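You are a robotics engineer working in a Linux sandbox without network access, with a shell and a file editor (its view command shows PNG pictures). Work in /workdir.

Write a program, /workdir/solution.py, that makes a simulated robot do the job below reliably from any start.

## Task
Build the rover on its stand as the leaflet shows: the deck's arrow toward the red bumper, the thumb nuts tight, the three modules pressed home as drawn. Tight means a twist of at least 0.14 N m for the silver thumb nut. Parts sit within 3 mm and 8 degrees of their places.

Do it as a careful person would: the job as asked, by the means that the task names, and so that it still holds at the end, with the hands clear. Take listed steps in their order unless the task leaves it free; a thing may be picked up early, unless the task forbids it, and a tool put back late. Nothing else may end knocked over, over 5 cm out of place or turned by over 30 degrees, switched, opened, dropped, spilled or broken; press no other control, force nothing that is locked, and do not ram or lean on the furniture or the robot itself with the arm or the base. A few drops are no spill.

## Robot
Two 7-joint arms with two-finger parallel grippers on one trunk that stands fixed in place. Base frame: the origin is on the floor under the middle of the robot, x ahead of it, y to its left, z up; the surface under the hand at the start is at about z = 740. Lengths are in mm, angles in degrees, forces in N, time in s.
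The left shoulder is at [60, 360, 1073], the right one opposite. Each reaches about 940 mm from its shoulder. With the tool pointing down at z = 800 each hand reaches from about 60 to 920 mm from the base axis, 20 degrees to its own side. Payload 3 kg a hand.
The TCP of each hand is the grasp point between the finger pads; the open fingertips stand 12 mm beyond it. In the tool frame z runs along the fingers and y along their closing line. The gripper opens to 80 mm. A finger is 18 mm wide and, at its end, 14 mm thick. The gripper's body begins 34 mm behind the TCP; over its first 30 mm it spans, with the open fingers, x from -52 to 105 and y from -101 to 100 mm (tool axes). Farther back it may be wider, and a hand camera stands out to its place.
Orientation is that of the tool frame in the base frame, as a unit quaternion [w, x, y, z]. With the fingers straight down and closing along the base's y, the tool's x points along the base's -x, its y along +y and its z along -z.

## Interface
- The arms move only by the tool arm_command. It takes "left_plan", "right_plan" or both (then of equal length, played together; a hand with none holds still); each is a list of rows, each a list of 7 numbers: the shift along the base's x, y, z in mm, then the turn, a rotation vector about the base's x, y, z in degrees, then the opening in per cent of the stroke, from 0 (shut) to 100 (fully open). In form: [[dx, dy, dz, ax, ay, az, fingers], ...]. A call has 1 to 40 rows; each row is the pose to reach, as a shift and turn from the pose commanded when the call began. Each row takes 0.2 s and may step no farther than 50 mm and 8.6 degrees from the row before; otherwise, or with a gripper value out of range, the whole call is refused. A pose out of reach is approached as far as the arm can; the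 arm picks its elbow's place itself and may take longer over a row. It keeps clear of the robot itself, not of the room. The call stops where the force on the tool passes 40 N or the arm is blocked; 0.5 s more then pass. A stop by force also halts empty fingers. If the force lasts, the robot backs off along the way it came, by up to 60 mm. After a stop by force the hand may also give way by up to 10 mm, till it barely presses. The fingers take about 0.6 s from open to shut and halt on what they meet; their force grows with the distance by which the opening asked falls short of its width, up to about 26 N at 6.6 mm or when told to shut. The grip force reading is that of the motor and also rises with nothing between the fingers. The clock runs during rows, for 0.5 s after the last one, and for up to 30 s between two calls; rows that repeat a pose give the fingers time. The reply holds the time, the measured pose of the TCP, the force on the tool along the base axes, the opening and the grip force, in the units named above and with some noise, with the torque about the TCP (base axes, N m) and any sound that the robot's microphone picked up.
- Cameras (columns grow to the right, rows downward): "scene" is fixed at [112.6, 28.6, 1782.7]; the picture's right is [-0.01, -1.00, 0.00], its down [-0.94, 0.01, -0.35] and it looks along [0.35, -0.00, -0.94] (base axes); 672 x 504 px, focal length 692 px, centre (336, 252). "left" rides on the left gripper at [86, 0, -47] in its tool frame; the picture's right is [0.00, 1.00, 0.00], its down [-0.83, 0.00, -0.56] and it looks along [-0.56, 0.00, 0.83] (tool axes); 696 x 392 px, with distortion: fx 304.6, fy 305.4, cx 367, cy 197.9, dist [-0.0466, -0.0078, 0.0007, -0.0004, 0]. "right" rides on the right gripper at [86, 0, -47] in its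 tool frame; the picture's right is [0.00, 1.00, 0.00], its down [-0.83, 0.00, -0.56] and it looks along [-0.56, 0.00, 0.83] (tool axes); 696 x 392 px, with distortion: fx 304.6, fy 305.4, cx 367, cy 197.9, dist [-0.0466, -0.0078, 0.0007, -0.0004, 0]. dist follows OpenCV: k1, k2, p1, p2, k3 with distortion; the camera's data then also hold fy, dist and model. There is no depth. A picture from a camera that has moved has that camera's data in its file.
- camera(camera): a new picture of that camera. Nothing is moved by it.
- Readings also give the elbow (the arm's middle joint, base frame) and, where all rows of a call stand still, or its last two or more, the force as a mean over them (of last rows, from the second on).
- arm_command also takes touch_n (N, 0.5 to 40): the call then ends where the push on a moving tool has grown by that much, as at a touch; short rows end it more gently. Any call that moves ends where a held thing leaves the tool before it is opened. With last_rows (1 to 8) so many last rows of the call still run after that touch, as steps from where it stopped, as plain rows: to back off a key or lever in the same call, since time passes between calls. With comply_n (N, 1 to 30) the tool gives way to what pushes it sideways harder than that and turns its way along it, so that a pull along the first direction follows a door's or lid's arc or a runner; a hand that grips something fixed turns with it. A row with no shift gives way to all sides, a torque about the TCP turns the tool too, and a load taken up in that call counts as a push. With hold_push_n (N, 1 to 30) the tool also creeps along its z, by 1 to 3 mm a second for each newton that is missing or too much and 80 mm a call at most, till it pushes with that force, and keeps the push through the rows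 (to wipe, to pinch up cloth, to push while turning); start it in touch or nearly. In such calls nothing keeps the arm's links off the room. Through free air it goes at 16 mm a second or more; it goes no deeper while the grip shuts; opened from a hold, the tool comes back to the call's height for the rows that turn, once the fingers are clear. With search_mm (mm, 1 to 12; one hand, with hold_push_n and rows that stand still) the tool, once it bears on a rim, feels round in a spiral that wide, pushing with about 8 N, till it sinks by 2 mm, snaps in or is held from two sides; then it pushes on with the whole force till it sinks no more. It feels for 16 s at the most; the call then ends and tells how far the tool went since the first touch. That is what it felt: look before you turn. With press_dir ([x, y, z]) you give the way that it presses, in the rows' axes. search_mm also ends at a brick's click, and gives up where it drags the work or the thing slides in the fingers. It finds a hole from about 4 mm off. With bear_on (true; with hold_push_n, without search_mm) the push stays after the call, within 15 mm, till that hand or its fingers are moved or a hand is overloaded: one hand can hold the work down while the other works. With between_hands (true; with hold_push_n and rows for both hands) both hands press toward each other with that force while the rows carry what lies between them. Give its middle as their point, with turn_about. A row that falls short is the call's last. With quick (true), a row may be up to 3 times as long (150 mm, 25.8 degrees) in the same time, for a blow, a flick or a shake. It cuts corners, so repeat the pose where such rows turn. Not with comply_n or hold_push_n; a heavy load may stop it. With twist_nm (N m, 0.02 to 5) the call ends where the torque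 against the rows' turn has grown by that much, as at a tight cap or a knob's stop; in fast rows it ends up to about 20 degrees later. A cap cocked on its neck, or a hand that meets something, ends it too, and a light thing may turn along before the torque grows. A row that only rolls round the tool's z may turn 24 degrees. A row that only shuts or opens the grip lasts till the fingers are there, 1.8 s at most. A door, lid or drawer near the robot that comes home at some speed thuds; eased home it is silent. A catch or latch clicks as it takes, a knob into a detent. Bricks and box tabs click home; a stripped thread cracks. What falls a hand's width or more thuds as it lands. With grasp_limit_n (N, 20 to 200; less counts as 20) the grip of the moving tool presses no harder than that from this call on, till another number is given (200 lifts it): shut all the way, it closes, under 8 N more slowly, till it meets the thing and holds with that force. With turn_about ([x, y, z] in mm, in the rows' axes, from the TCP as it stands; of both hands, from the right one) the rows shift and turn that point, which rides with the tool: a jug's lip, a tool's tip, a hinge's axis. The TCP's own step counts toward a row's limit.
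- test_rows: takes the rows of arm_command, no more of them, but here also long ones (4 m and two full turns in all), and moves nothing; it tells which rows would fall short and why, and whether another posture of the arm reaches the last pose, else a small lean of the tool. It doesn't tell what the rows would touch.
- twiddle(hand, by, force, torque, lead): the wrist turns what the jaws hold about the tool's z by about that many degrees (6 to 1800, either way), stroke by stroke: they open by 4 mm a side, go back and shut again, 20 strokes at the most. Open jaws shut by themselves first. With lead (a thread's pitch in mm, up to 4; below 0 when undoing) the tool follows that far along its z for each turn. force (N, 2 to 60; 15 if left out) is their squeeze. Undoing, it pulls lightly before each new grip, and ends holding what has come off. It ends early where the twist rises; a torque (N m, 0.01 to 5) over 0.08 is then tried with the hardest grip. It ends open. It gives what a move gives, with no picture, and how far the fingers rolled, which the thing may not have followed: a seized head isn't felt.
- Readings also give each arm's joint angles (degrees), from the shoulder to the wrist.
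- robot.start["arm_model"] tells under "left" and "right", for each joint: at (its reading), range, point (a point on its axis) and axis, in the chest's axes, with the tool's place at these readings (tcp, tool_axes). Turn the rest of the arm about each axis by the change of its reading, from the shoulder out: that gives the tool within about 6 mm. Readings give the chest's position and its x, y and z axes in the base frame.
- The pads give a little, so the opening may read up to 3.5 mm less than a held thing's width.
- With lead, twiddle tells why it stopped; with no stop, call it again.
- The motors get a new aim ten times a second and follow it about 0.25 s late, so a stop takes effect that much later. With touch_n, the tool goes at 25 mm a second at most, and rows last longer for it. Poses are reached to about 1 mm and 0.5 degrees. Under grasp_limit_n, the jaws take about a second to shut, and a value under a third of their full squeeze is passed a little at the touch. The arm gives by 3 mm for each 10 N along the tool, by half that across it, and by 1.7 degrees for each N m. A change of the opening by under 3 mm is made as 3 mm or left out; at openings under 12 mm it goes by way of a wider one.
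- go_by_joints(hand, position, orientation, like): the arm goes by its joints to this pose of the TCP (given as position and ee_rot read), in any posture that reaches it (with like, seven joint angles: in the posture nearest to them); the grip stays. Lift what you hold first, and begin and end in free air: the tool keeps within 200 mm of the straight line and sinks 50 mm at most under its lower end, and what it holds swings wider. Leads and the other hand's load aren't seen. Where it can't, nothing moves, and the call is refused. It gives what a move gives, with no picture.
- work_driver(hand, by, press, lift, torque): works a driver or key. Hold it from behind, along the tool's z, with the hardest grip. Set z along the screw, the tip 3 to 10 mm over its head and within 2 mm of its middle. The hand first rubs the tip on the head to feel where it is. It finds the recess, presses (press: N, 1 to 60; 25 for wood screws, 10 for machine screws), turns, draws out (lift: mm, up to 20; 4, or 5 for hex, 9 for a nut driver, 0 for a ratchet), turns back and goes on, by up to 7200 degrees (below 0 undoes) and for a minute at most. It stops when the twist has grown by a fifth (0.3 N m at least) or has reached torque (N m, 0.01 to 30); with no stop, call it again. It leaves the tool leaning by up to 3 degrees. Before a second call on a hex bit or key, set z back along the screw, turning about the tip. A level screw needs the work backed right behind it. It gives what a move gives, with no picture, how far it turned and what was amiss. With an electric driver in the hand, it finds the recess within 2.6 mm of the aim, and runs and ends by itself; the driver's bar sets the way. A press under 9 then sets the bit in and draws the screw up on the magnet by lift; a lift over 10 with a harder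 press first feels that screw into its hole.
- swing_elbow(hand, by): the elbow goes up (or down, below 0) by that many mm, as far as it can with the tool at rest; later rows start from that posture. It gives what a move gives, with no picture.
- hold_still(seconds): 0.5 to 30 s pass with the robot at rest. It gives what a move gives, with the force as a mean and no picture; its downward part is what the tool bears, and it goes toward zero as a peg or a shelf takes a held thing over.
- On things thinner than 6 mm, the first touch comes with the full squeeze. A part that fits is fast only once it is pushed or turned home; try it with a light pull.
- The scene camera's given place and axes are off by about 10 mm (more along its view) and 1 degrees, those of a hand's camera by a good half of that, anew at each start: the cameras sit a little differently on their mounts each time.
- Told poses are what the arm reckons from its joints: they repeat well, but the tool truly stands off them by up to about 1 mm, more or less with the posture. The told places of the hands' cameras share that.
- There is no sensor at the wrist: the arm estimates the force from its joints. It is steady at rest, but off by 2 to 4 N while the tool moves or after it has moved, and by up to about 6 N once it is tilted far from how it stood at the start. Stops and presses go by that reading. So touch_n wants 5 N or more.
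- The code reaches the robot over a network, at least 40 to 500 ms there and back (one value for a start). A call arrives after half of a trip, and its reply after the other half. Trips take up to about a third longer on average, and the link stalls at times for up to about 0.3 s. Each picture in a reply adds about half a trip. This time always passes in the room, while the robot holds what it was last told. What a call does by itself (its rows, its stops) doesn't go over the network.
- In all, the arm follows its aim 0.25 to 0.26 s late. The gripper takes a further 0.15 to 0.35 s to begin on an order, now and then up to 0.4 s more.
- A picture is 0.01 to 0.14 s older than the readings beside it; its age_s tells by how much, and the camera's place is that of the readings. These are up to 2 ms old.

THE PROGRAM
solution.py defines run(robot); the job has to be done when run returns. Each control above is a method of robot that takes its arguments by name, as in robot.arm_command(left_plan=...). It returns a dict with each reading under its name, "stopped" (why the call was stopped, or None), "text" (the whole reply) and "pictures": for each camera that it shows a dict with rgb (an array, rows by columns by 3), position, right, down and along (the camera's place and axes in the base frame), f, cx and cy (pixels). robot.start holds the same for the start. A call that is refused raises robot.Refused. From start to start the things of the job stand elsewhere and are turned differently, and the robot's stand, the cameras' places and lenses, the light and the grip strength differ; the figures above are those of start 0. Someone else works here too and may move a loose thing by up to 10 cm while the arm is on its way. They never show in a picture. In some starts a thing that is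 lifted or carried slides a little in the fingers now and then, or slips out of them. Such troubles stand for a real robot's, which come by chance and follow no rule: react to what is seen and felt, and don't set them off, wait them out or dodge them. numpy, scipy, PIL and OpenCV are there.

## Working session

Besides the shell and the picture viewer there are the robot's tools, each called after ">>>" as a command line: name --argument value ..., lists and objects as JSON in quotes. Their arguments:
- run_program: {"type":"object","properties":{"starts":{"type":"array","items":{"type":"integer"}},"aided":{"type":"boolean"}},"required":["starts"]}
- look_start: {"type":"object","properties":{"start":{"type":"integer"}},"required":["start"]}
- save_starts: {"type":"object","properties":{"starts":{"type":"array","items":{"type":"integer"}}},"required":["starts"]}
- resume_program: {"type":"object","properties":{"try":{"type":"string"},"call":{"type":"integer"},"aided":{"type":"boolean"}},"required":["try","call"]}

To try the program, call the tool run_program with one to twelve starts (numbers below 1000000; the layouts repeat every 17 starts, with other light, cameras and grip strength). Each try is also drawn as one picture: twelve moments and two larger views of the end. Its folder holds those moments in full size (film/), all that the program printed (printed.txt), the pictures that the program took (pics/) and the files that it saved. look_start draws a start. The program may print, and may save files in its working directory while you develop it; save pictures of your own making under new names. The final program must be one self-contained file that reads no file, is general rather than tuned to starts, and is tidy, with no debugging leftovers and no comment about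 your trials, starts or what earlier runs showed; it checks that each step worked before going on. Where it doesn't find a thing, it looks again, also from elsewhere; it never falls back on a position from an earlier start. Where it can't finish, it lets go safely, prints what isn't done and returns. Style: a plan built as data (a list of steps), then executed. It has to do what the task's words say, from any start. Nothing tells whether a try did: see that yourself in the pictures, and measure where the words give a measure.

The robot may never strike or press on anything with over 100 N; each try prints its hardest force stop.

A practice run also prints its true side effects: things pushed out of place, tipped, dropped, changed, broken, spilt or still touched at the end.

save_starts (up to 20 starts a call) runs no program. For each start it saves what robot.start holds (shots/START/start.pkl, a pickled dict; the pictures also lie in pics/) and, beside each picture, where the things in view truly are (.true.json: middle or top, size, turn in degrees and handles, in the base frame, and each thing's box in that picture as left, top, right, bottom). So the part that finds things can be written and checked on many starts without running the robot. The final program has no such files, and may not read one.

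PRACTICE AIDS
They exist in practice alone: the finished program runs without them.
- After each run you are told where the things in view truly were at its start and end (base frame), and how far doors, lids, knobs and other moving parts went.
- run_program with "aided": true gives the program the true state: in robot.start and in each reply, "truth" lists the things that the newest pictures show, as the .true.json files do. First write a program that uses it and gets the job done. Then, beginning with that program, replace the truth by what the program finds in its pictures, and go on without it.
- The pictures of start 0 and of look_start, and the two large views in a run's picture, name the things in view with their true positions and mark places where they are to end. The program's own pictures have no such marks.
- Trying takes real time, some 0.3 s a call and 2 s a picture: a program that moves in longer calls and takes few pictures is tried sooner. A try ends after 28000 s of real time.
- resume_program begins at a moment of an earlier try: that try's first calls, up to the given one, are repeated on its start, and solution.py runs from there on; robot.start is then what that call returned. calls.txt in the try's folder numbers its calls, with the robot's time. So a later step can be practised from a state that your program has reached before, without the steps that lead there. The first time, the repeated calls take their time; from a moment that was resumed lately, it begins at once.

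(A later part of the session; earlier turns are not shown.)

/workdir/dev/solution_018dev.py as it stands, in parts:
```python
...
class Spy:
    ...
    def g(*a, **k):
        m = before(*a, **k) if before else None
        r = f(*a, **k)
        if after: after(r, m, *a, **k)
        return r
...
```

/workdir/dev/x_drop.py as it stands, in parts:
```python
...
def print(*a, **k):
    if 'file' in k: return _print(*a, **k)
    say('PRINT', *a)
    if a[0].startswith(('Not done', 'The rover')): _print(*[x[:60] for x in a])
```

>>> run_program --starts '[340,341,343,344,345,346,347,348,349,351,352,353]'

```text
start 340: the program ran to its end; ended at 1744 s after 1157 calls; force stops 0; side effects: none; picture: runs/028_start340/film.png
truly, at the start (base frame, mm): wheel drive middle [543.0, 297.0, 768.0], turned -74.0 degrees; wheel drive middle [451.0, 284.0, 768.0], turned -122.0 degrees; wheel drive middle [660.0, 140.0, 763.0], turned -35.0 degrees; wheel drive middle [426.0, 183.0, 768.0], turned 38.0 degrees; rover battery middle [467.0, 25.0, 757.0], turned -18.0 degrees; deck spacer middle [371.0, -132.0, 760.0], turned -82.0 degrees; deck spacer middle [627.0, -137.0, 760.0], turned -90.0 degrees; deck spacer middle [478.0, -243.0, 760.0], turned -12.0 degrees; deck spacer middle [693.0, -419.0, 752.0], turned 33.0 degrees; rover deck middle [578.0, -323.0, 781.0], turned -90.0 degrees; silver thumb nut middle [352.0, 108.0, 750.0], turned 91.0 degrees; silver thumb nut middle [405.0, -285.0, 754.0], turned -3.0 degrees; silver thumb nut middle [427.0, -137.0, 754.0], turned -80.0 degrees; silver thumb nut middle [500.0, -105.0, 754.0], turned 88.0 degrees; motor driver middle [493.0, -294.0, 757.0], turned 30.0 degrees; rover controller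 middle [483.0, -177.0, 754.0], turned -7.0 degrees
truly, at the end (base frame, mm): wheel drive middle [592.0, -152.0, 793.0], turned 90.0 degrees; wheel drive middle [525.0, -152.0, 793.0], turned -90.0 degrees; wheel drive middle [524.0, 15.0, 793.0], turned -90.0 degrees; wheel drive middle [592.0, 15.0, 793.0], turned 90.0 degrees; rover battery middle [558.0, -69.0, 792.0], turned 90.0 degrees; deck spacer middle [522.0, -29.0, 794.0], turned 150.0 degrees; deck spacer middle [594.0, -29.0, 794.0], turned 173.0 degrees; deck spacer middle [522.0, -109.0, 794.0], turned -29.0 degrees; rover deck middle [558.0, -69.0, 827.0], turned -90.0 degrees; silver thumb nut middle [522.0, -109.0, 815.0], turned 67.0 degrees; silver thumb nut middle [522.0, -29.0, 815.0], turned -58.0 degrees; silver thumb nut middle [594.0, -29.0, 815.0], turned -117.0 degrees; silver thumb nut middle [594.0, -109.0, 815.0], turned 28.0 degrees; motor driver middle [559.0, 9.0, 820.0], turned -90.0 degrees; rover controller middle [559.0, -149.0, 817.0], turned -90.0 degrees; range sensor middle [558.0, -71.0, 856.0], turned -90.0 degrees
The rover is built.

start 341: the program ran to its end; ended at 2154 s after 1240 calls; force stops 0; side effects: none; picture: runs/028_start341/film.png
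truly, at the start (base frame, mm): wheel drive middle [355.0, 272.0, 781.0], turned -90.0 degrees; wheel drive middle [301.0, 444.0, 768.0], turned 50.0 degrees; wheel drive middle [402.0, 384.0, 768.0], turned 32.0 degrees; wheel drive middle [538.0, 383.0, 768.0], turned 176.0 degrees; rover battery middle [369.0, 139.0, 757.0], turned -163.0 degrees; deck spacer middle [273.0, -15.0, 760.0], turned 30.0 degrees; deck spacer middle [404.0, -242.0, 760.0], turned -59.0 degrees; deck spacer middle [400.0, -100.0, 760.0], turned -116.0 degrees; deck spacer middle [393.0, -296.0, 760.0], turned 68.0 degrees; rover deck middle [478.0, -173.0, 781.0], turned -90.0 degrees; silver thumb nut middle [291.0, -69.0, 754.0], turned 15.0 degrees; silver thumb nut middle [257.0, 83.0, 750.0], turned 58.0 degrees; silver thumb nut middle [255.0, 201.0, 748.0], turned 147.0 degrees; silver thumb nut middle [255.0, -233.0, 748.0], turned -149.0 degrees; motor driver middle [334.0, -143.0, 758.0], turned -79.0 degrees; rover controller middle [331.0, -7.0, 754.0], turned -24.0 degrees
truly, at the end (base frame, mm): wheel drive middle [491.0, 166.0, 793.0], turned 90.0 degrees; wheel drive middle [424.0, 166.0, 793.0], turned -90.0 degrees; wheel drive middle [492.0, -2.0, 793.0], turned 90.0 degrees; wheel drive middle [424.0, -2.0, 793.0], turned -90.0 degrees; rover deck middle [458.0, 82.0, 827.0], turned -90.0 degrees; silver thumb nut middle [493.0, 122.0, 815.0], turned -117.0 degrees; silver thumb nut middle [421.0, 122.0, 815.0], turned -5.0 degrees; silver thumb nut middle [494.0, 42.0, 815.0], turned 117.0 degrees; silver thumb nut middle [422.0, 42.0, 815.0], turned 125.0 degrees; motor driver middle [457.0, 160.0, 821.0], turned -90.0 degrees; rover controller middle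 [458.0, 2.0, 818.0], turned -89.0 degrees; range sensor middle [458.0, 80.0, 856.0], turned -89.0 degrees
place the front left wheel drive: the left hand didn't get all the way (stopped in row 4 (left hand): the held thing left the tool; the commanded pose is now the measured one)
place the front left wheel drive: the left hand didn't get all the way (stopped in row 3 (left hand): the held thing left the tool; the commanded pose is now the measured one)
place the motor driver: the motor driver doesn't sit in its place
The rover is built.

start 343: the program ran to its end; ended at 2296 s after 1294 calls; force stops 0; side effects: none; picture: runs/028_start343/film.png
truly, at the start (base frame, mm): wheel drive middle [555.0, 222.0, 781.0], turned -91.0 degrees; wheel drive middle [536.0, 398.0, 768.0], turned -26.0 degrees; wheel drive middle [617.0, 204.0, 773.0], turned 145.0 degrees; wheel drive middle [650.0, 357.0, 768.0], turned -161.0 degrees; rover battery middle [749.0, 265.0, 757.0], turned 57.0 degrees; deck spacer middle [468.0, 168.0, 760.0], turned -83.0 degrees; deck spacer middle [531.0, -244.0, 760.0], turned 66.0 degrees; deck spacer middle [546.0, -298.0, 760.0], turned 132.0 degrees; deck spacer middle [756.0, -20.0, 746.0], turned -84.0 degrees; rover deck middle [678.0, -223.0, 781.0], turned -90.0 degrees; silver thumb nut middle [594.0, 5.0, 754.0], turned -16.0 degrees; silver thumb nut middle [555.0, -2.0, 754.0], turned -9.0 degrees; silver thumb nut middle [451.0, -309.0, 750.0], turned -88.0 degrees; silver thumb nut middle [465.0, 92.0, 754.0], turned 42.0 degrees; motor driver middle [740.0, -85.0, 758.0], turned 109.0 degrees; rover controller middle [536.0, -413.0, 746.0], turned 118.0 degrees
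truly, at the end (base frame, mm): wheel drive middle [686.0, 93.0, 793.0], turned 91.0 degrees; wheel drive middle [618.0, 92.0, 793.0], turned -89.0 degrees; wheel drive middle [621.0, -76.0, 793.0], turned -89.0 degrees; wheel drive middle [688.0, -75.0, 793.0], turned 91.0 degrees; rover battery middle [653.0, 9.0, 791.0], turned -89.0 degrees; deck spacer middle [617.0, 49.0, 794.0], turned 86.0 degrees; deck spacer middle [617.0, -32.0, 794.0], turned 127.0 degrees; rover deck middle [653.0, 8.0, 827.0], turned -90.0 degrees; silver thumb nut middle [617.0, 48.0, 815.0], turned 43.0 degrees; silver thumb nut middle [690.0, -31.0, 815.0], turned -171.0 degrees; silver thumb nut middle [618.0, -32.0, 815.0], turned -31.0 degrees; silver thumb nut middle [689.0, 49.0, 815.0], turned -112.0 degrees; motor driver middle [653.0, 86.0, 821.0], turned -90.0 degrees; rover controller middle [654.0, -72.0, 817.0], turned -90.0 degrees; range sensor middle [653.0, 7.0, 856.0], turned -89.0 degrees
place the range sensor: the range sensor lies otherwise than it seemed
place the range sensor: the range sensor sits badly in the fingers
place the range sensor: the range sensor lies otherwise than it seemed
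The rover is built.

start 344: the program ran to its end; ended at 1922 s after 1135 calls; force stops 0; side effects: none; picture: runs/028_start344/film.png
truly, at the start (base frame, mm): wheel drive middle [365.0, 252.0, 768.0], turned -5.0 degrees; wheel drive middle [339.0, 338.0, 768.0], turned 81.0 degrees; wheel drive middle [617.0, 409.0, 763.0], turned -69.0 degrees; wheel drive middle [535.0, 313.0, 771.0], turned 76.0 degrees; rover battery middle [409.0, 128.0, 757.0], turned -46.0 degrees; deck spacer middle [359.0, -20.0, 760.0], turned 176.0 degrees; deck spacer middle [426.0, -169.0, 760.0], turned 53.0 degrees; deck spacer middle [605.0, -27.0, 746.0], turned 93.0 degrees; deck spacer middle [389.0, -186.0, 760.0], turned -161.0 degrees; rover deck middle [528.0, -173.0, 781.0], turned -90.0 degrees; silver thumb nut middle [307.0, 106.0, 750.0], turned -90.0 degrees; silver thumb nut middle [302.0, -19.0, 750.0], turned -90.0 degrees; silver thumb nut middle [306.0, -103.0, 749.0], turned -92.0 degrees; silver thumb nut middle [342.0, -233.0, 754.0], turned -131.0 degrees; motor driver middle [408.0, -237.0, 757.0], turned -60.0 degrees; rover controller middle [388.0, -373.0, 746.0], turned 176.0 degrees
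truly, at the end (base frame, mm): wheel drive middle [474.0, 165.0, 793.0], turned -90.0 degrees; wheel drive middle [474.0, -2.0, 793.0], turned -90.0 degrees; wheel drive middle [541.0, -3.0, 793.0], turned 90.0 degrees; wheel drive middle [542.0, 165.0, 793.0], turned 90.0 degrees; deck spacer middle [471.0, 42.0, 794.0], turned 107.0 degrees; deck spacer middle [472.0, 122.0, 794.0], turned -18.0 degrees; rover deck middle [508.0, 81.0, 827.0], turned -90.0 degrees; silver thumb nut middle [471.0, 121.0, 815.0], turned -158.0 degrees; silver thumb nut middle [471.0, 41.0, 815.0], turned 66.0 degrees; silver thumb nut middle [543.0, 121.0, 815.0], turned -106.0 degrees; silver thumb nut middle [543.0, 41.0, 815.0], turned -173.0 degrees; motor driver middle [508.0, 159.0, 821.0], turned -90.0 degrees; rover controller middle [508.0, 1.0, 817.0], turned -90.0 degrees; range sensor middle [508.0, 80.0, 856.0], turned -90.0 degrees
make room round the chassis: the spacer lies otherwise than it seemed
The rover is built.

start 345: the program ran to its end; ended at 1577 s after 1027 calls; force stops 0; side effects: none; picture: runs/028_start345/film.png
truly, at the start (base frame, mm): wheel drive middle [573.0, 289.0, 768.0], turned 59.0 degrees; wheel drive middle [469.0, 164.0, 768.0], turned 134.0 degrees; wheel drive middle [510.0, 34.0, 768.0], turned -141.0 degrees; wheel drive middle [721.0, 130.0, 763.0], turned -77.0 degrees; rover battery middle [430.0, -58.0, 757.0], turned -73.0 degrees; deck spacer middle [420.0, -177.0, 760.0], turned 1.0 degrees; deck spacer middle [504.0, -330.0, 760.0], turned -33.0 degrees; deck spacer middle [527.0, -247.0, 760.0], turned 69.0 degrees; deck spacer middle [626.0, -447.0, 760.0], turned -179.0 degrees; rover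 deck middle [628.0, -323.0, 781.0], turned -90.0 degrees; silver thumb nut middle [401.0, 151.0, 750.0], turned -86.0 degrees; silver thumb nut middle [417.0, -125.0, 754.0], turned -113.0 degrees; silver thumb nut middle [466.0, -279.0, 754.0], turned -13.0 degrees; silver thumb nut middle [414.0, 106.0, 754.0], turned -169.0 degrees; motor driver middle [555.0, -298.0, 757.0], turned 19.0 degrees; rover controller middle [730.0, -189.0, 746.0], turned -129.0 degrees
truly, at the end (base frame, mm): wheel drive middle [574.0, 16.0, 793.0], turned -90.0 degrees; wheel drive middle [642.0, 15.0, 793.0], turned 90.0 degrees; wheel drive middle [642.0, -152.0, 793.0], turned 90.0 degrees; wheel drive middle [574.0, -152.0, 793.0], turned -90.0 degrees; rover battery middle [608.0, -69.0, 793.0], turned -90.0 degrees; deck spacer middle [572.0, -29.0, 794.0], turned -31.0 degrees; deck spacer middle [644.0, -29.0, 794.0], turned 104.0 degrees; rover deck middle [608.0, -69.0, 827.0], turned -90.0 degrees; silver thumb nut middle [572.0, -108.0, 815.0], turned 31.0 degrees; silver thumb nut middle [644.0, -29.0, 815.0], turned 21.0 degrees; silver thumb nut middle [644.0, -109.0, 815.0], turned -43.0 degrees; silver thumb nut middle [572.0, -28.0, 815.0], turned 29.0 degrees; motor driver middle [608.0, 9.0, 820.0], turned -90.0 degrees; rover controller middle [609.0, -149.0, 817.0], turned -90.0 degrees; range sensor middle [608.0, -71.0, 856.0], turned -90.0 degrees
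The rover is built.

start 346: the program ran to its end; ended at 1841 s after 1112 calls; force stops 0; side effects: none; picture: runs/028_start346/film.png
truly, at the start (base frame, mm): wheel drive middle [630.0, 253.0, 768.0], turned -165.0 degrees; wheel drive middle [563.0, 158.0, 781.0], turned -43.0 degrees; wheel drive middle [681.0, 173.0, 760.0], turned -90.0 degrees; wheel drive middle [432.0, 336.0, 768.0], turned 102.0 degrees; rover battery middle [421.0, 64.0, 757.0], turned 137.0 degrees; deck spacer middle [364.0, 285.0, 760.0], turned 81.0 degrees; deck spacer middle [473.0, -150.0, 760.0], turned 11.0 degrees; deck spacer middle [666.0, -142.0, 752.0], turned 21.0 degrees; deck spacer middle [512.0, -249.0, 760.0], turned 163.0 degrees; rover deck middle [578.0, -273.0, 781.0], turned -90.0 degrees; silver thumb nut middle [355.0, 143.0, 749.0], turned 116.0 degrees; silver thumb nut middle [377.0, -399.0, 754.0], turned -107.0 degrees; silver thumb nut middle [651.0, -15.0, 748.0], turned -87.0 degrees; silver thumb nut middle [374.0, -87.0, 754.0], turned 52.0 degrees; motor driver middle [463.0, -240.0, 762.0], turned -90.0 degrees; rover controller middle [653.0, -79.0, 746.0], turned 175.0 degrees
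truly, at the end (base frame, mm): wheel drive middle [524.0, 66.0, 793.0], turned -90.0 degrees; wheel drive middle [591.0, 66.0, 793.0], turned 90.0 degrees; wheel drive middle [593.0, -102.0, 793.0], turned 90.0 degrees; wheel drive middle [525.0, -102.0, 793.0], turned -90.0 degrees; rover battery middle [558.0, -18.0, 793.0], turned -90.0 degrees; deck spacer middle [522.0, -58.0, 794.0], turned -171.0 degrees; deck spacer middle [593.0, 23.0, 794.0], turned -85.0 degrees; deck spacer middle [522.0, 22.0, 794.0], turned 60.0 degrees; rover deck middle [558.0, -18.0, 827.0], turned -90.0 degrees; silver thumb nut middle [522.0, 22.0, 815.0], turned -133.0 degrees; silver thumb nut middle [522.0, -58.0, 815.0], turned 77.0 degrees; silver thumb nut middle [594.0, 22.0, 815.0], turned -121.0 degrees; silver thumb nut middle [594.0, -58.0, 815.0], turned -86.0 degrees; motor driver middle [558.0, 60.0, 820.0], turned -89.0 degrees; rover controller middle [559.0, -98.0, 817.0], turned -90.0 degrees; range sensor middle [558.0, -21.0, 857.0], turned -89.0 degrees
place the range sensor: the range sensor lies otherwise than it seemed
The rover is built.

start 347: the program ran to its end; ended at 2087 s after 1294 calls; force stops 0; side effects: none; picture: runs/028_start347/film.png
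truly, at the start (base frame, mm): wheel drive middle [555.0, 222.0, 781.0], turned -90.0 degrees; wheel drive middle [679.0, 395.0, 768.0], turned -109.0 degrees; wheel drive middle [756.0, 198.0, 763.0], turned -88.0 degrees; wheel drive middle [484.0, 349.0, 768.0], turned 90.0 degrees; rover battery middle [484.0, 154.0, 757.0], turned 96.0 degrees; deck spacer middle [488.0, -124.0, 760.0], turned 168.0 degrees; deck spacer middle [762.0, -34.0, 752.0], turned 128.0 degrees; deck spacer middle [601.0, -145.0, 760.0], turned -83.0 degrees; deck spacer middle [728.0, -57.0, 760.0], turned 93.0 degrees; rover deck middle [678.0, -223.0, 781.0], turned -90.0 degrees; silver thumb nut middle [476.0, -70.0, 754.0], turned -63.0 degrees; silver thumb nut middle [481.0, 9.0, 754.0], turned -170.0 degrees; silver thumb nut middle [715.0, 7.0, 754.0], turned -66.0 degrees; silver thumb nut middle [473.0, -270.0, 754.0], turned 151.0 degrees; motor driver middle [574.0, -90.0, 758.0], turned -160.0 degrees; rover controller middle [596.0, -250.0, 754.0], turned -179.0 degrees
truly, at the end (base frame, mm): wheel drive middle [688.0, 116.0, 793.0], turned 90.0 degrees; wheel drive middle [690.0, -51.0, 793.0], turned 90.0 degrees; wheel drive middle [622.0, -52.0, 793.0], turned -90.0 degrees; wheel drive middle [621.0, 116.0, 793.0], turned -90.0 degrees; rover battery middle [655.0, 32.0, 791.0], turned 91.0 degrees; deck spacer middle [619.0, 72.0, 794.0], turned -90.0 degrees; rover deck middle [655.0, 32.0, 827.0], turned -89.0 degrees; silver thumb nut middle [692.0, -8.0, 815.0], turned -162.0 degrees; silver thumb nut middle [691.0, 72.0, 815.0], turned 142.0 degrees; silver thumb nut middle [619.0, 72.0, 815.0], turned 30.0 degrees; silver thumb nut middle [620.0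, -8.0, 815.0], turned 99.0 degrees; motor driver middle [654.0, 110.0, 821.0], turned -89.0 degrees; rover controller middle [657.0, -48.0, 817.0], turned -90.0 degrees; range sensor middle [655.0, 29.0, 857.0], turned -89.0 degrees
place the controller: the right hand didn't get all the way (stopped in row 7 (right hand): the held thing left the tool; the commanded pose is now the measured one)
The rover is built.

start 348: the program ran to its end; ended at 1746 s after 1066 calls; force stops 0; side effects: none; picture: runs/028_start348/film.png
truly, at the start (base frame, mm): wheel drive middle [357.0, 211.0, 768.0], turned -12.0 degrees; wheel drive middle [367.0, 274.0, 768.0], turned -90.0 degrees; wheel drive middle [475.0, 160.0, 773.0], turned 115.0 degrees; wheel drive middle [588.0, 215.0, 768.0], turned 174.0 degrees; rover battery middle [334.0, 58.0, 757.0], turned -33.0 degrees; deck spacer middle [335.0, -268.0, 760.0], turned -162.0 degrees; deck spacer middle [585.0, -154.0, 760.0], turned -8.0 degrees; deck spacer middle [448.0, -319.0, 760.0], turned -92.0 degrees; deck spacer middle [443.0, -185.0, 760.0], turned 148.0 degrees; rover deck middle [528.0, -273.0, 781.0], turned -90.0 degrees; silver thumb nut middle [351.0, -150.0, 754.0], turned -3.0 degrees; silver thumb nut middle [375.0, -13.0, 754.0], turned 26.0 degrees; silver thumb nut middle [321.0, -321.0, 754.0], turned 53.0 degrees; silver thumb nut middle [322.0, -213.0, 754.0], turned -123.0 degrees; motor driver middle [376.0, -312.0, 757.0], turned -172.0 degrees; rover controller middle [602.0, -94.0, 752.0], turned 107.0 degrees
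truly, at the end (base frame, mm): wheel drive middle [473.0, 65.0, 793.0], turned -90.0 degrees; wheel drive middle [541.0, -103.0, 793.0], turned 90.0 degrees; wheel drive middle [474.0, -103.0, 793.0], turned -90.0 degrees; wheel drive middle [541.0, 65.0, 793.0], turned 90.0 degrees; deck spacer middle [472.0, 21.0, 794.0], turned 104.0 degrees; deck spacer middle [471.0, -59.0, 794.0], turned -162.0 degrees; rover deck middle [508.0, -20.0, 827.0], turned -90.0 degrees; silver thumb nut middle [543.0, -59.0, 815.0], turned -64.0 degrees; silver thumb nut middle [543.0, 21.0, 815.0], turned 37.0 degrees; silver thumb nut middle [471.0, -59.0, 815.0], turned -40.0 degrees; silver thumb nut middle [471.0, 21.0, 815.0], turned 154.0 degrees; motor driver middle [508.0, 58.0, 820.0], turned -90.0 degrees; rover controller middle [509.0, -100.0, 818.0], turned -89.0 degrees; range sensor middle [508.0, -21.0, 856.0], turned -90.0 degrees
The rover is built.

start 349: the program ran to its end; ended at 1743 s after 1182 calls; force stops 0; side effects: none; picture: runs/028_start349/film.png
truly, at the start (base frame, mm): wheel drive middle [403.0, 203.0, 768.0], turned -93.0 degrees; wheel drive middle [658.0, 218.0, 763.0], turned -42.0 degrees; wheel drive middle [574.0, 184.0, 773.0], turned -99.0 degrees; wheel drive middle [521.0, 407.0, 768.0], turned 9.0 degrees; rover battery middle [398.0, 104.0, 757.0], turned -26.0 degrees; deck spacer middle [364.0, -170.0, 760.0], turned -138.0 degrees; deck spacer middle [489.0, -46.0, 760.0], turned 30.0 degrees; deck spacer middle [437.0, -210.0, 760.0], turned 59.0 degrees; deck spacer middle [433.0, -145.0, 760.0], turned -158.0 degrees; rover deck middle [578.0, -223.0, 781.0], turned -90.0 degrees; silver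 thumb nut middle [620.0, 16.0, 754.0], turned -76.0 degrees; silver thumb nut middle [355.0, -271.0, 748.0], turned -90.0 degrees; silver thumb nut middle [357.0, -40.0, 750.0], turned 153.0 degrees; silver thumb nut middle [357.0, -311.0, 750.0], turned 93.0 degrees; motor driver middle [498.0, -177.0, 758.0], turned 30.0 degrees; rover controller middle [464.0, -253.0, 758.0], turned -90.0 degrees
truly, at the end (base frame, mm): wheel drive middle [592.0, 116.0, 793.0], turned 90.0 degrees; wheel drive middle [524.0, 115.0, 793.0], turned -90.0 degrees; wheel drive middle [524.0, -53.0, 793.0], turned -90.0 degrees; wheel drive middle [592.0, -52.0, 793.0], turned 90.0 degrees; deck spacer middle [522.0, -9.0, 794.0], turned 95.0 degrees; deck spacer middle [521.0, 71.0, 794.0], turned -52.0 degrees; rover deck middle [559.0, 32.0, 827.0], turned -89.0 degrees; silver thumb nut middle [594.0, 72.0, 815.0], turned -161.0 degrees; silver thumb nut middle [594.0, -8.0, 815.0], turned 154.0 degrees; silver thumb nut middle [522.0, 71.0, 815.0], turned -139.0 degrees; silver thumb nut middle [522.0, -9.0, 815.0], turned 83.0 degrees; motor driver middle [558.0, 110.0, 821.0], turned -90.0 degrees; rover controller middle [560.0, -48.0, 817.0], turned -90.0 degrees; range sensor middle [559.0, 30.0, 856.0], turned -90.0 degrees
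The rover is built.

start 351: the program ran to its end; ended at 1693 s after 1128 calls; force stops 0; side effects: none; picture: runs/028_start351/film.png
truly, at the start (base frame, mm): wheel drive middle [358.0, 218.0, 768.0], turned -163.0 degrees; wheel drive middle [589.0, 241.0, 765.0], turned 111.0 degrees; wheel drive middle [492.0, 279.0, 768.0], turned 32.0 degrees; wheel drive middle [546.0, 374.0, 768.0], turned -134.0 degrees; rover battery middle [400.0, 139.0, 757.0], turned 125.0 degrees; deck spacer middle [305.0, -50.0, 752.0], turned -60.0 degrees; deck spacer middle [592.0, -28.0, 760.0], turned -99.0 degrees; deck spacer middle [480.0, -368.0, 752.0], turned 103.0 degrees; deck spacer middle [385.0, -304.0, 760.0], turned -165.0 degrees; rover deck middle [528.0, -223.0, 781.0], turned -90.0 degrees; silver thumb nut middle [348.0, -201.0, 754.0], turned 148.0 degrees; silver thumb nut middle [317.0, 8.0, 754.0], turned 30.0 degrees; silver thumb nut middle [316.0, 85.0, 754.0], turned 29.0 degrees; silver thumb nut middle [349.0, -277.0, 754.0], turned 130.0 degrees; motor driver middle [617.0, -223.0, 750.0], turned -65.0 degrees; rover controller middle [395.0, -394.0, 746.0], turned 36.0 degrees
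truly, at the end (base frame, mm): wheel drive middle [541.0, -52.0, 793.0], turned 90.0 degrees; wheel drive middle [541.0, 116.0, 793.0], turned 90.0 degrees; wheel drive middle [473.0, 116.0, 793.0], turned -90.0 degrees; wheel drive middle [474.0, -52.0, 793.0], turned -90.0 degrees; deck spacer middle [472.0, -8.0, 794.0], turned -118.0 degrees; deck spacer middle [471.0, 72.0, 794.0], turned 108.0 degrees; rover deck middle [508.0, 31.0, 827.0], turned -90.0 degrees; silver thumb nut middle [471.0, 72.0, 815.0], turned -6.0 degrees; silver thumb nut middle [543.0, 72.0, 815.0], turned -55.0 degrees; silver thumb nut middle [544.0, -8.0, 815.0], turned -71.0 degrees; silver thumb nut middle [472.0, -8.0, 815.0], turned -79.0 degrees; motor driver middle [508.0, 109.0, 821.0], turned -90.0 degrees; rover controller middle [508.0, -49.0, 817.0], turned -90.0 degrees; range sensor middle [508.0, 30.0, 856.0], turned -89.0 degrees
place the controller: the right hand didn't get all the way (stopped (right hand): the held thing left the tool; the commanded pose is now the measured one)
The rover is built.

start 352: the program ran to its end; ended at 2035 s after 1220 calls; force stops 0; side effects: none; picture: runs/028_start352/film.png
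truly, at the start (base frame, mm): wheel drive middle [419.0, 30.0, 768.0], turned 109.0 degrees; wheel drive middle [538.0, 214.0, 780.0], turned -104.0 degrees; wheel drive middle [587.0, 87.0, 774.0], turned -76.0 degrees; wheel drive middle [630.0, 229.0, 768.0], turned 176.0 degrees; rover battery middle [650.0, 129.0, 756.0], turned -166.0 degrees; deck spacer middle [658.0, -99.0, 746.0], turned -93.0 degrees; deck spacer middle [641.0, -169.0, 760.0], turned 170.0 degrees; deck spacer middle [655.0, -371.0, 746.0], turned -92.0 degrees; deck spacer middle [677.0, -130.0, 752.0], turned -87.0 degrees; rover deck middle [578.0, -323.0, 781.0], turned -90.0 degrees; silver thumb nut middle [376.0, -157.0, 754.0], turned 129.0 degrees; silver thumb nut middle [352.0, 127.0, 750.0], turned 97.0 degrees; silver thumb nut middle [364.0, -336.0, 754.0], turned 12.0 degrees; silver thumb nut middle [366.0, -374.0, 754.0], turned 177.0 degrees; motor driver middle [463.0, -476.0, 750.0], turned -13.0 degrees; rover controller middle [487.0, -224.0, 754.0], turned -108.0 degrees
truly, at the end (base frame, mm): wheel drive middle [593.0, 15.0, 793.0], turned 90.0 degrees; wheel drive middle [593.0, -152.0, 793.0], turned 91.0 degrees; wheel drive middle [525.0, -152.0, 793.0], turned -90.0 degrees; wheel drive middle [525.0, 15.0, 793.0], turned -90.0 degrees; rover battery middle [558.0, -69.0, 793.0], turned 90.0 degrees; deck spacer middle [522.0, -28.0, 794.0], turned 14.0 degrees; deck spacer middle [595.0, -29.0, 794.0], turned -109.0 degrees; deck spacer middle [594.0, -108.0, 794.0], turned 23.0 degrees; rover deck middle [558.0, -69.0, 827.0], turned -90.0 degrees; silver thumb nut middle [594.0, -28.0, 815.0], turned 33.0 degrees; silver thumb nut middle [522.0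, -108.0, 815.0], turned -123.0 degrees; silver thumb nut middle [594.0, -108.0, 815.0], turned -41.0 degrees; silver thumb nut middle [522.0, -28.0, 815.0], turned 88.0 degrees; motor driver middle [558.0, 9.0, 821.0], turned -90.0 degrees; rover controller middle [559.0, -149.0, 817.0], turned -90.0 degrees; range sensor middle [558.0, -70.0, 856.0], turned -90.0 degrees
make room round the chassis: the spacer lies otherwise than it seemed
place the controller: the right hand didn't get all the way (stopped (right hand): the held thing left the tool; the commanded pose is now the measured one)
place the controller: the controller isn't where it was
The rover is built.

start 353: the program ran to its end; ended at 1826 s after 1225 calls; force stops 0; side effects: none; picture: runs/028_start353/film.png
truly, at the start (base frame, mm): wheel drive middle [586.0, 91.0, 765.0], turned 79.0 degrees; wheel drive middle [376.0, 195.0, 768.0], turned -119.0 degrees; wheel drive middle [383.0, 86.0, 779.0], turned -132.0 degrees; wheel drive middle [607.0, 197.0, 763.0], turned -84.0 degrees; rover battery middle [333.0, -66.0, 757.0], turned -1.0 degrees; deck spacer middle [318.0, -231.0, 760.0], turned -110.0 degrees; deck spacer middle [625.0, -184.0, 752.0], turned 121.0 degrees; deck spacer middle [435.0, -486.0, 760.0], turned 32.0 degrees; deck spacer middle [385.0, -231.0, 760.0], turned -58.0 degrees; rover deck middle [528.0, -373.0, 781.0], turned -90.0 degrees; silver thumb nut middle [325.0, -143.0, 754.0], turned -155.0 degrees; silver thumb nut middle [351.0, -347.0, 754.0], turned 68.0 degrees; silver thumb nut middle [444.0, -111.0, 754.0], turned -114.0 degrees; silver thumb nut middle [338.0, -471.0, 754.0], turned 86.0 degrees; motor driver middle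 [627.0, -389.0, 750.0], turned 33.0 degrees; rover controller middle [481.0, -573.0, 746.0], turned -58.0 degrees
truly, at the end (base frame, mm): wheel drive middle [542.0, -35.0, 793.0], turned 90.0 degrees; wheel drive middle [474.0, -202.0, 793.0], turned -90.0 degrees; wheel drive middle [542.0, -202.0, 793.0], turned 90.0 degrees; wheel drive middle [474.0, -35.0, 793.0], turned -90.0 degrees; rover battery middle [508.0, -118.0, 792.0], turned -90.0 degrees; deck spacer middle [472.0, -79.0, 794.0], turned 148.0 degrees; deck spacer middle [472.0, -158.0, 794.0], turned 111.0 degrees; rover deck middle [508.0, -118.0, 827.0], turned -89.0 degrees; silver thumb nut middle [544.0, -78.0, 815.0], turned 169.0 degrees; silver thumb nut middle [472.0, -78.0, 815.0], turned 161.0 degrees; silver thumb nut middle [544.0, -158.0, 815.0], turned 142.0 degrees; silver thumb nut middle [472.0, -158.0, 815.0], turned -14.0 degrees; motor driver middle [507.0, -40.0, 820.0], turned -90.0 degrees; rover controller middle [510.0, -198.0, 817.0], turned -90.0 degrees; range sensor middle [508.0, -120.0, 856.0], turned -90.0 degrees
place the rear left wheel drive: the wheel drive sits badly in the fingers
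place the front left wheel drive: the wheel drive sits badly in the fingers
place the controller: the controller lies otherwise than it seemed
place the controller: the controller lies otherwise than it seemed
place the controller: the controller lies otherwise than it seemed
The rover is built.
```

View /workdir/runs/028_start343/film.png

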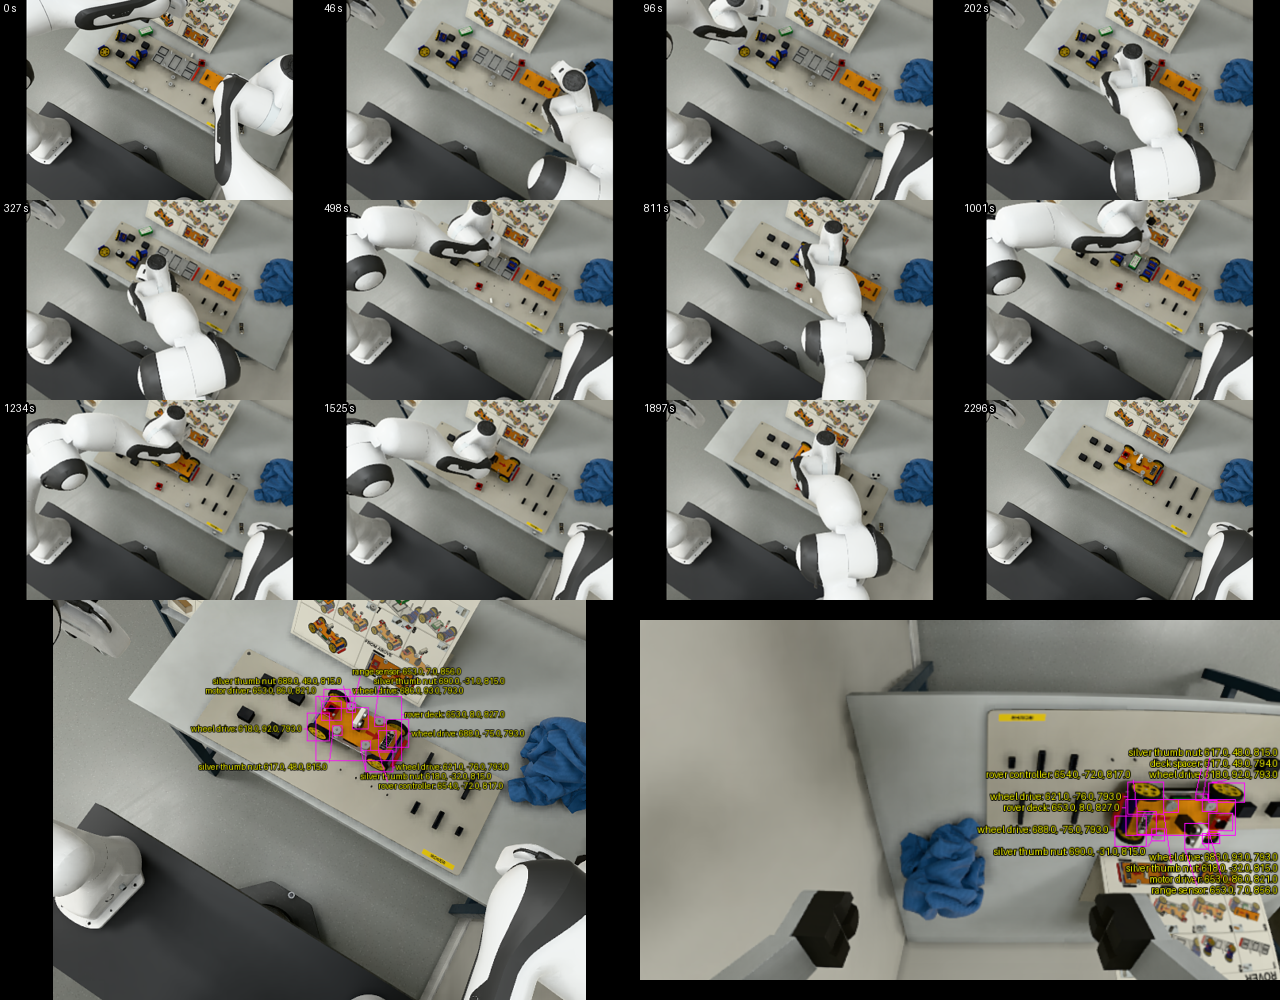

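```bash
cd /workdir; ls runs/028_start343 runs/028_start343/film; ls runs/028_start343/pics | wc -l; ls runs/028_start343/pics | grep scene | grep png | tr '\n' ' '; head -c 600 runs/028_start343/calls.txt
```

```text
runs/028_start343:
calls.txt
film
film.png
pics
printed.txt
solution.py

runs/028_start343/film:
00_0s.png
01_46s.png
02_96s.png
03_202s.png
04_327s.png
05_498s.png
06_811s.png
07_1001s.png
08_1234s.png
09_1525s.png
10_1897s.png
11_2296s.png
310
000_scene.png 1 1.7 s go_by_joints
2 3.2 s go_by_joints
3 4.4 s hold_still
4 4.7 s camera
5 6.1 s hold_still
6 6.3 s camera
7 11.3 s go_by_joints
8 14.1 s go_by_joints
9 15.3 s hold_still
10 15.6 s camera
11 17.6 s go_by_joints
12 18.9 s hold_still
13 19.2 s camera
14 21.4 s go_by_joints
15 22.7 s hold_still
16 22.9 s camera
17 24.6 s go_by_joints
18 25.8 s hold_still
19 26.1 s camera
20 28.5 s go_by_joints
21 29.7 s hold_still
22 30.0 s camera
23 33.4 s go_by_joints
24 34.7 s hold_still
25 35.0 s camera
26 36.8 s go_by_joints
27 38.1 s hold_still
28 38.3 s camera
29 40.9 s go_by_joints
30 42.1 s hold_still
```

```bash
cd /workdir; python - <<'E'
import cv2, glob, numpy as np
fs=sorted(glob.glob('runs/028_start343/film/*.png'))
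ims=[cv2.imread(f) for f in fs]
print(ims[0].shape)
a=ims[0]; 
out=[]
for f,im in zip(fs,ims):
    g0=cv2.cvtColor(a,cv2.COLOR_BGR2GRAY); g=cv2.cvtColor(im,cv2.COLOR_BGR2GRAY)
    m=np.dstack([g0,g0,g]); h,w=g.shape
    m=m[int(h*.1):int(h*.75),int(w*.15):int(w*.85)].copy()
    cv2.putText(m,f.split('/')[-1],(5,15),0,.5,(0,255,255),1)
    out.append(m)
o=np.vstack([np.hstack(out[i:i+3]) for i in (3,6,9)])
cv2.imwrite('v/a.jpg',o); print(o.shape)
E
```

```text
(400, 640, 3)
(780, 1344, 3)
```

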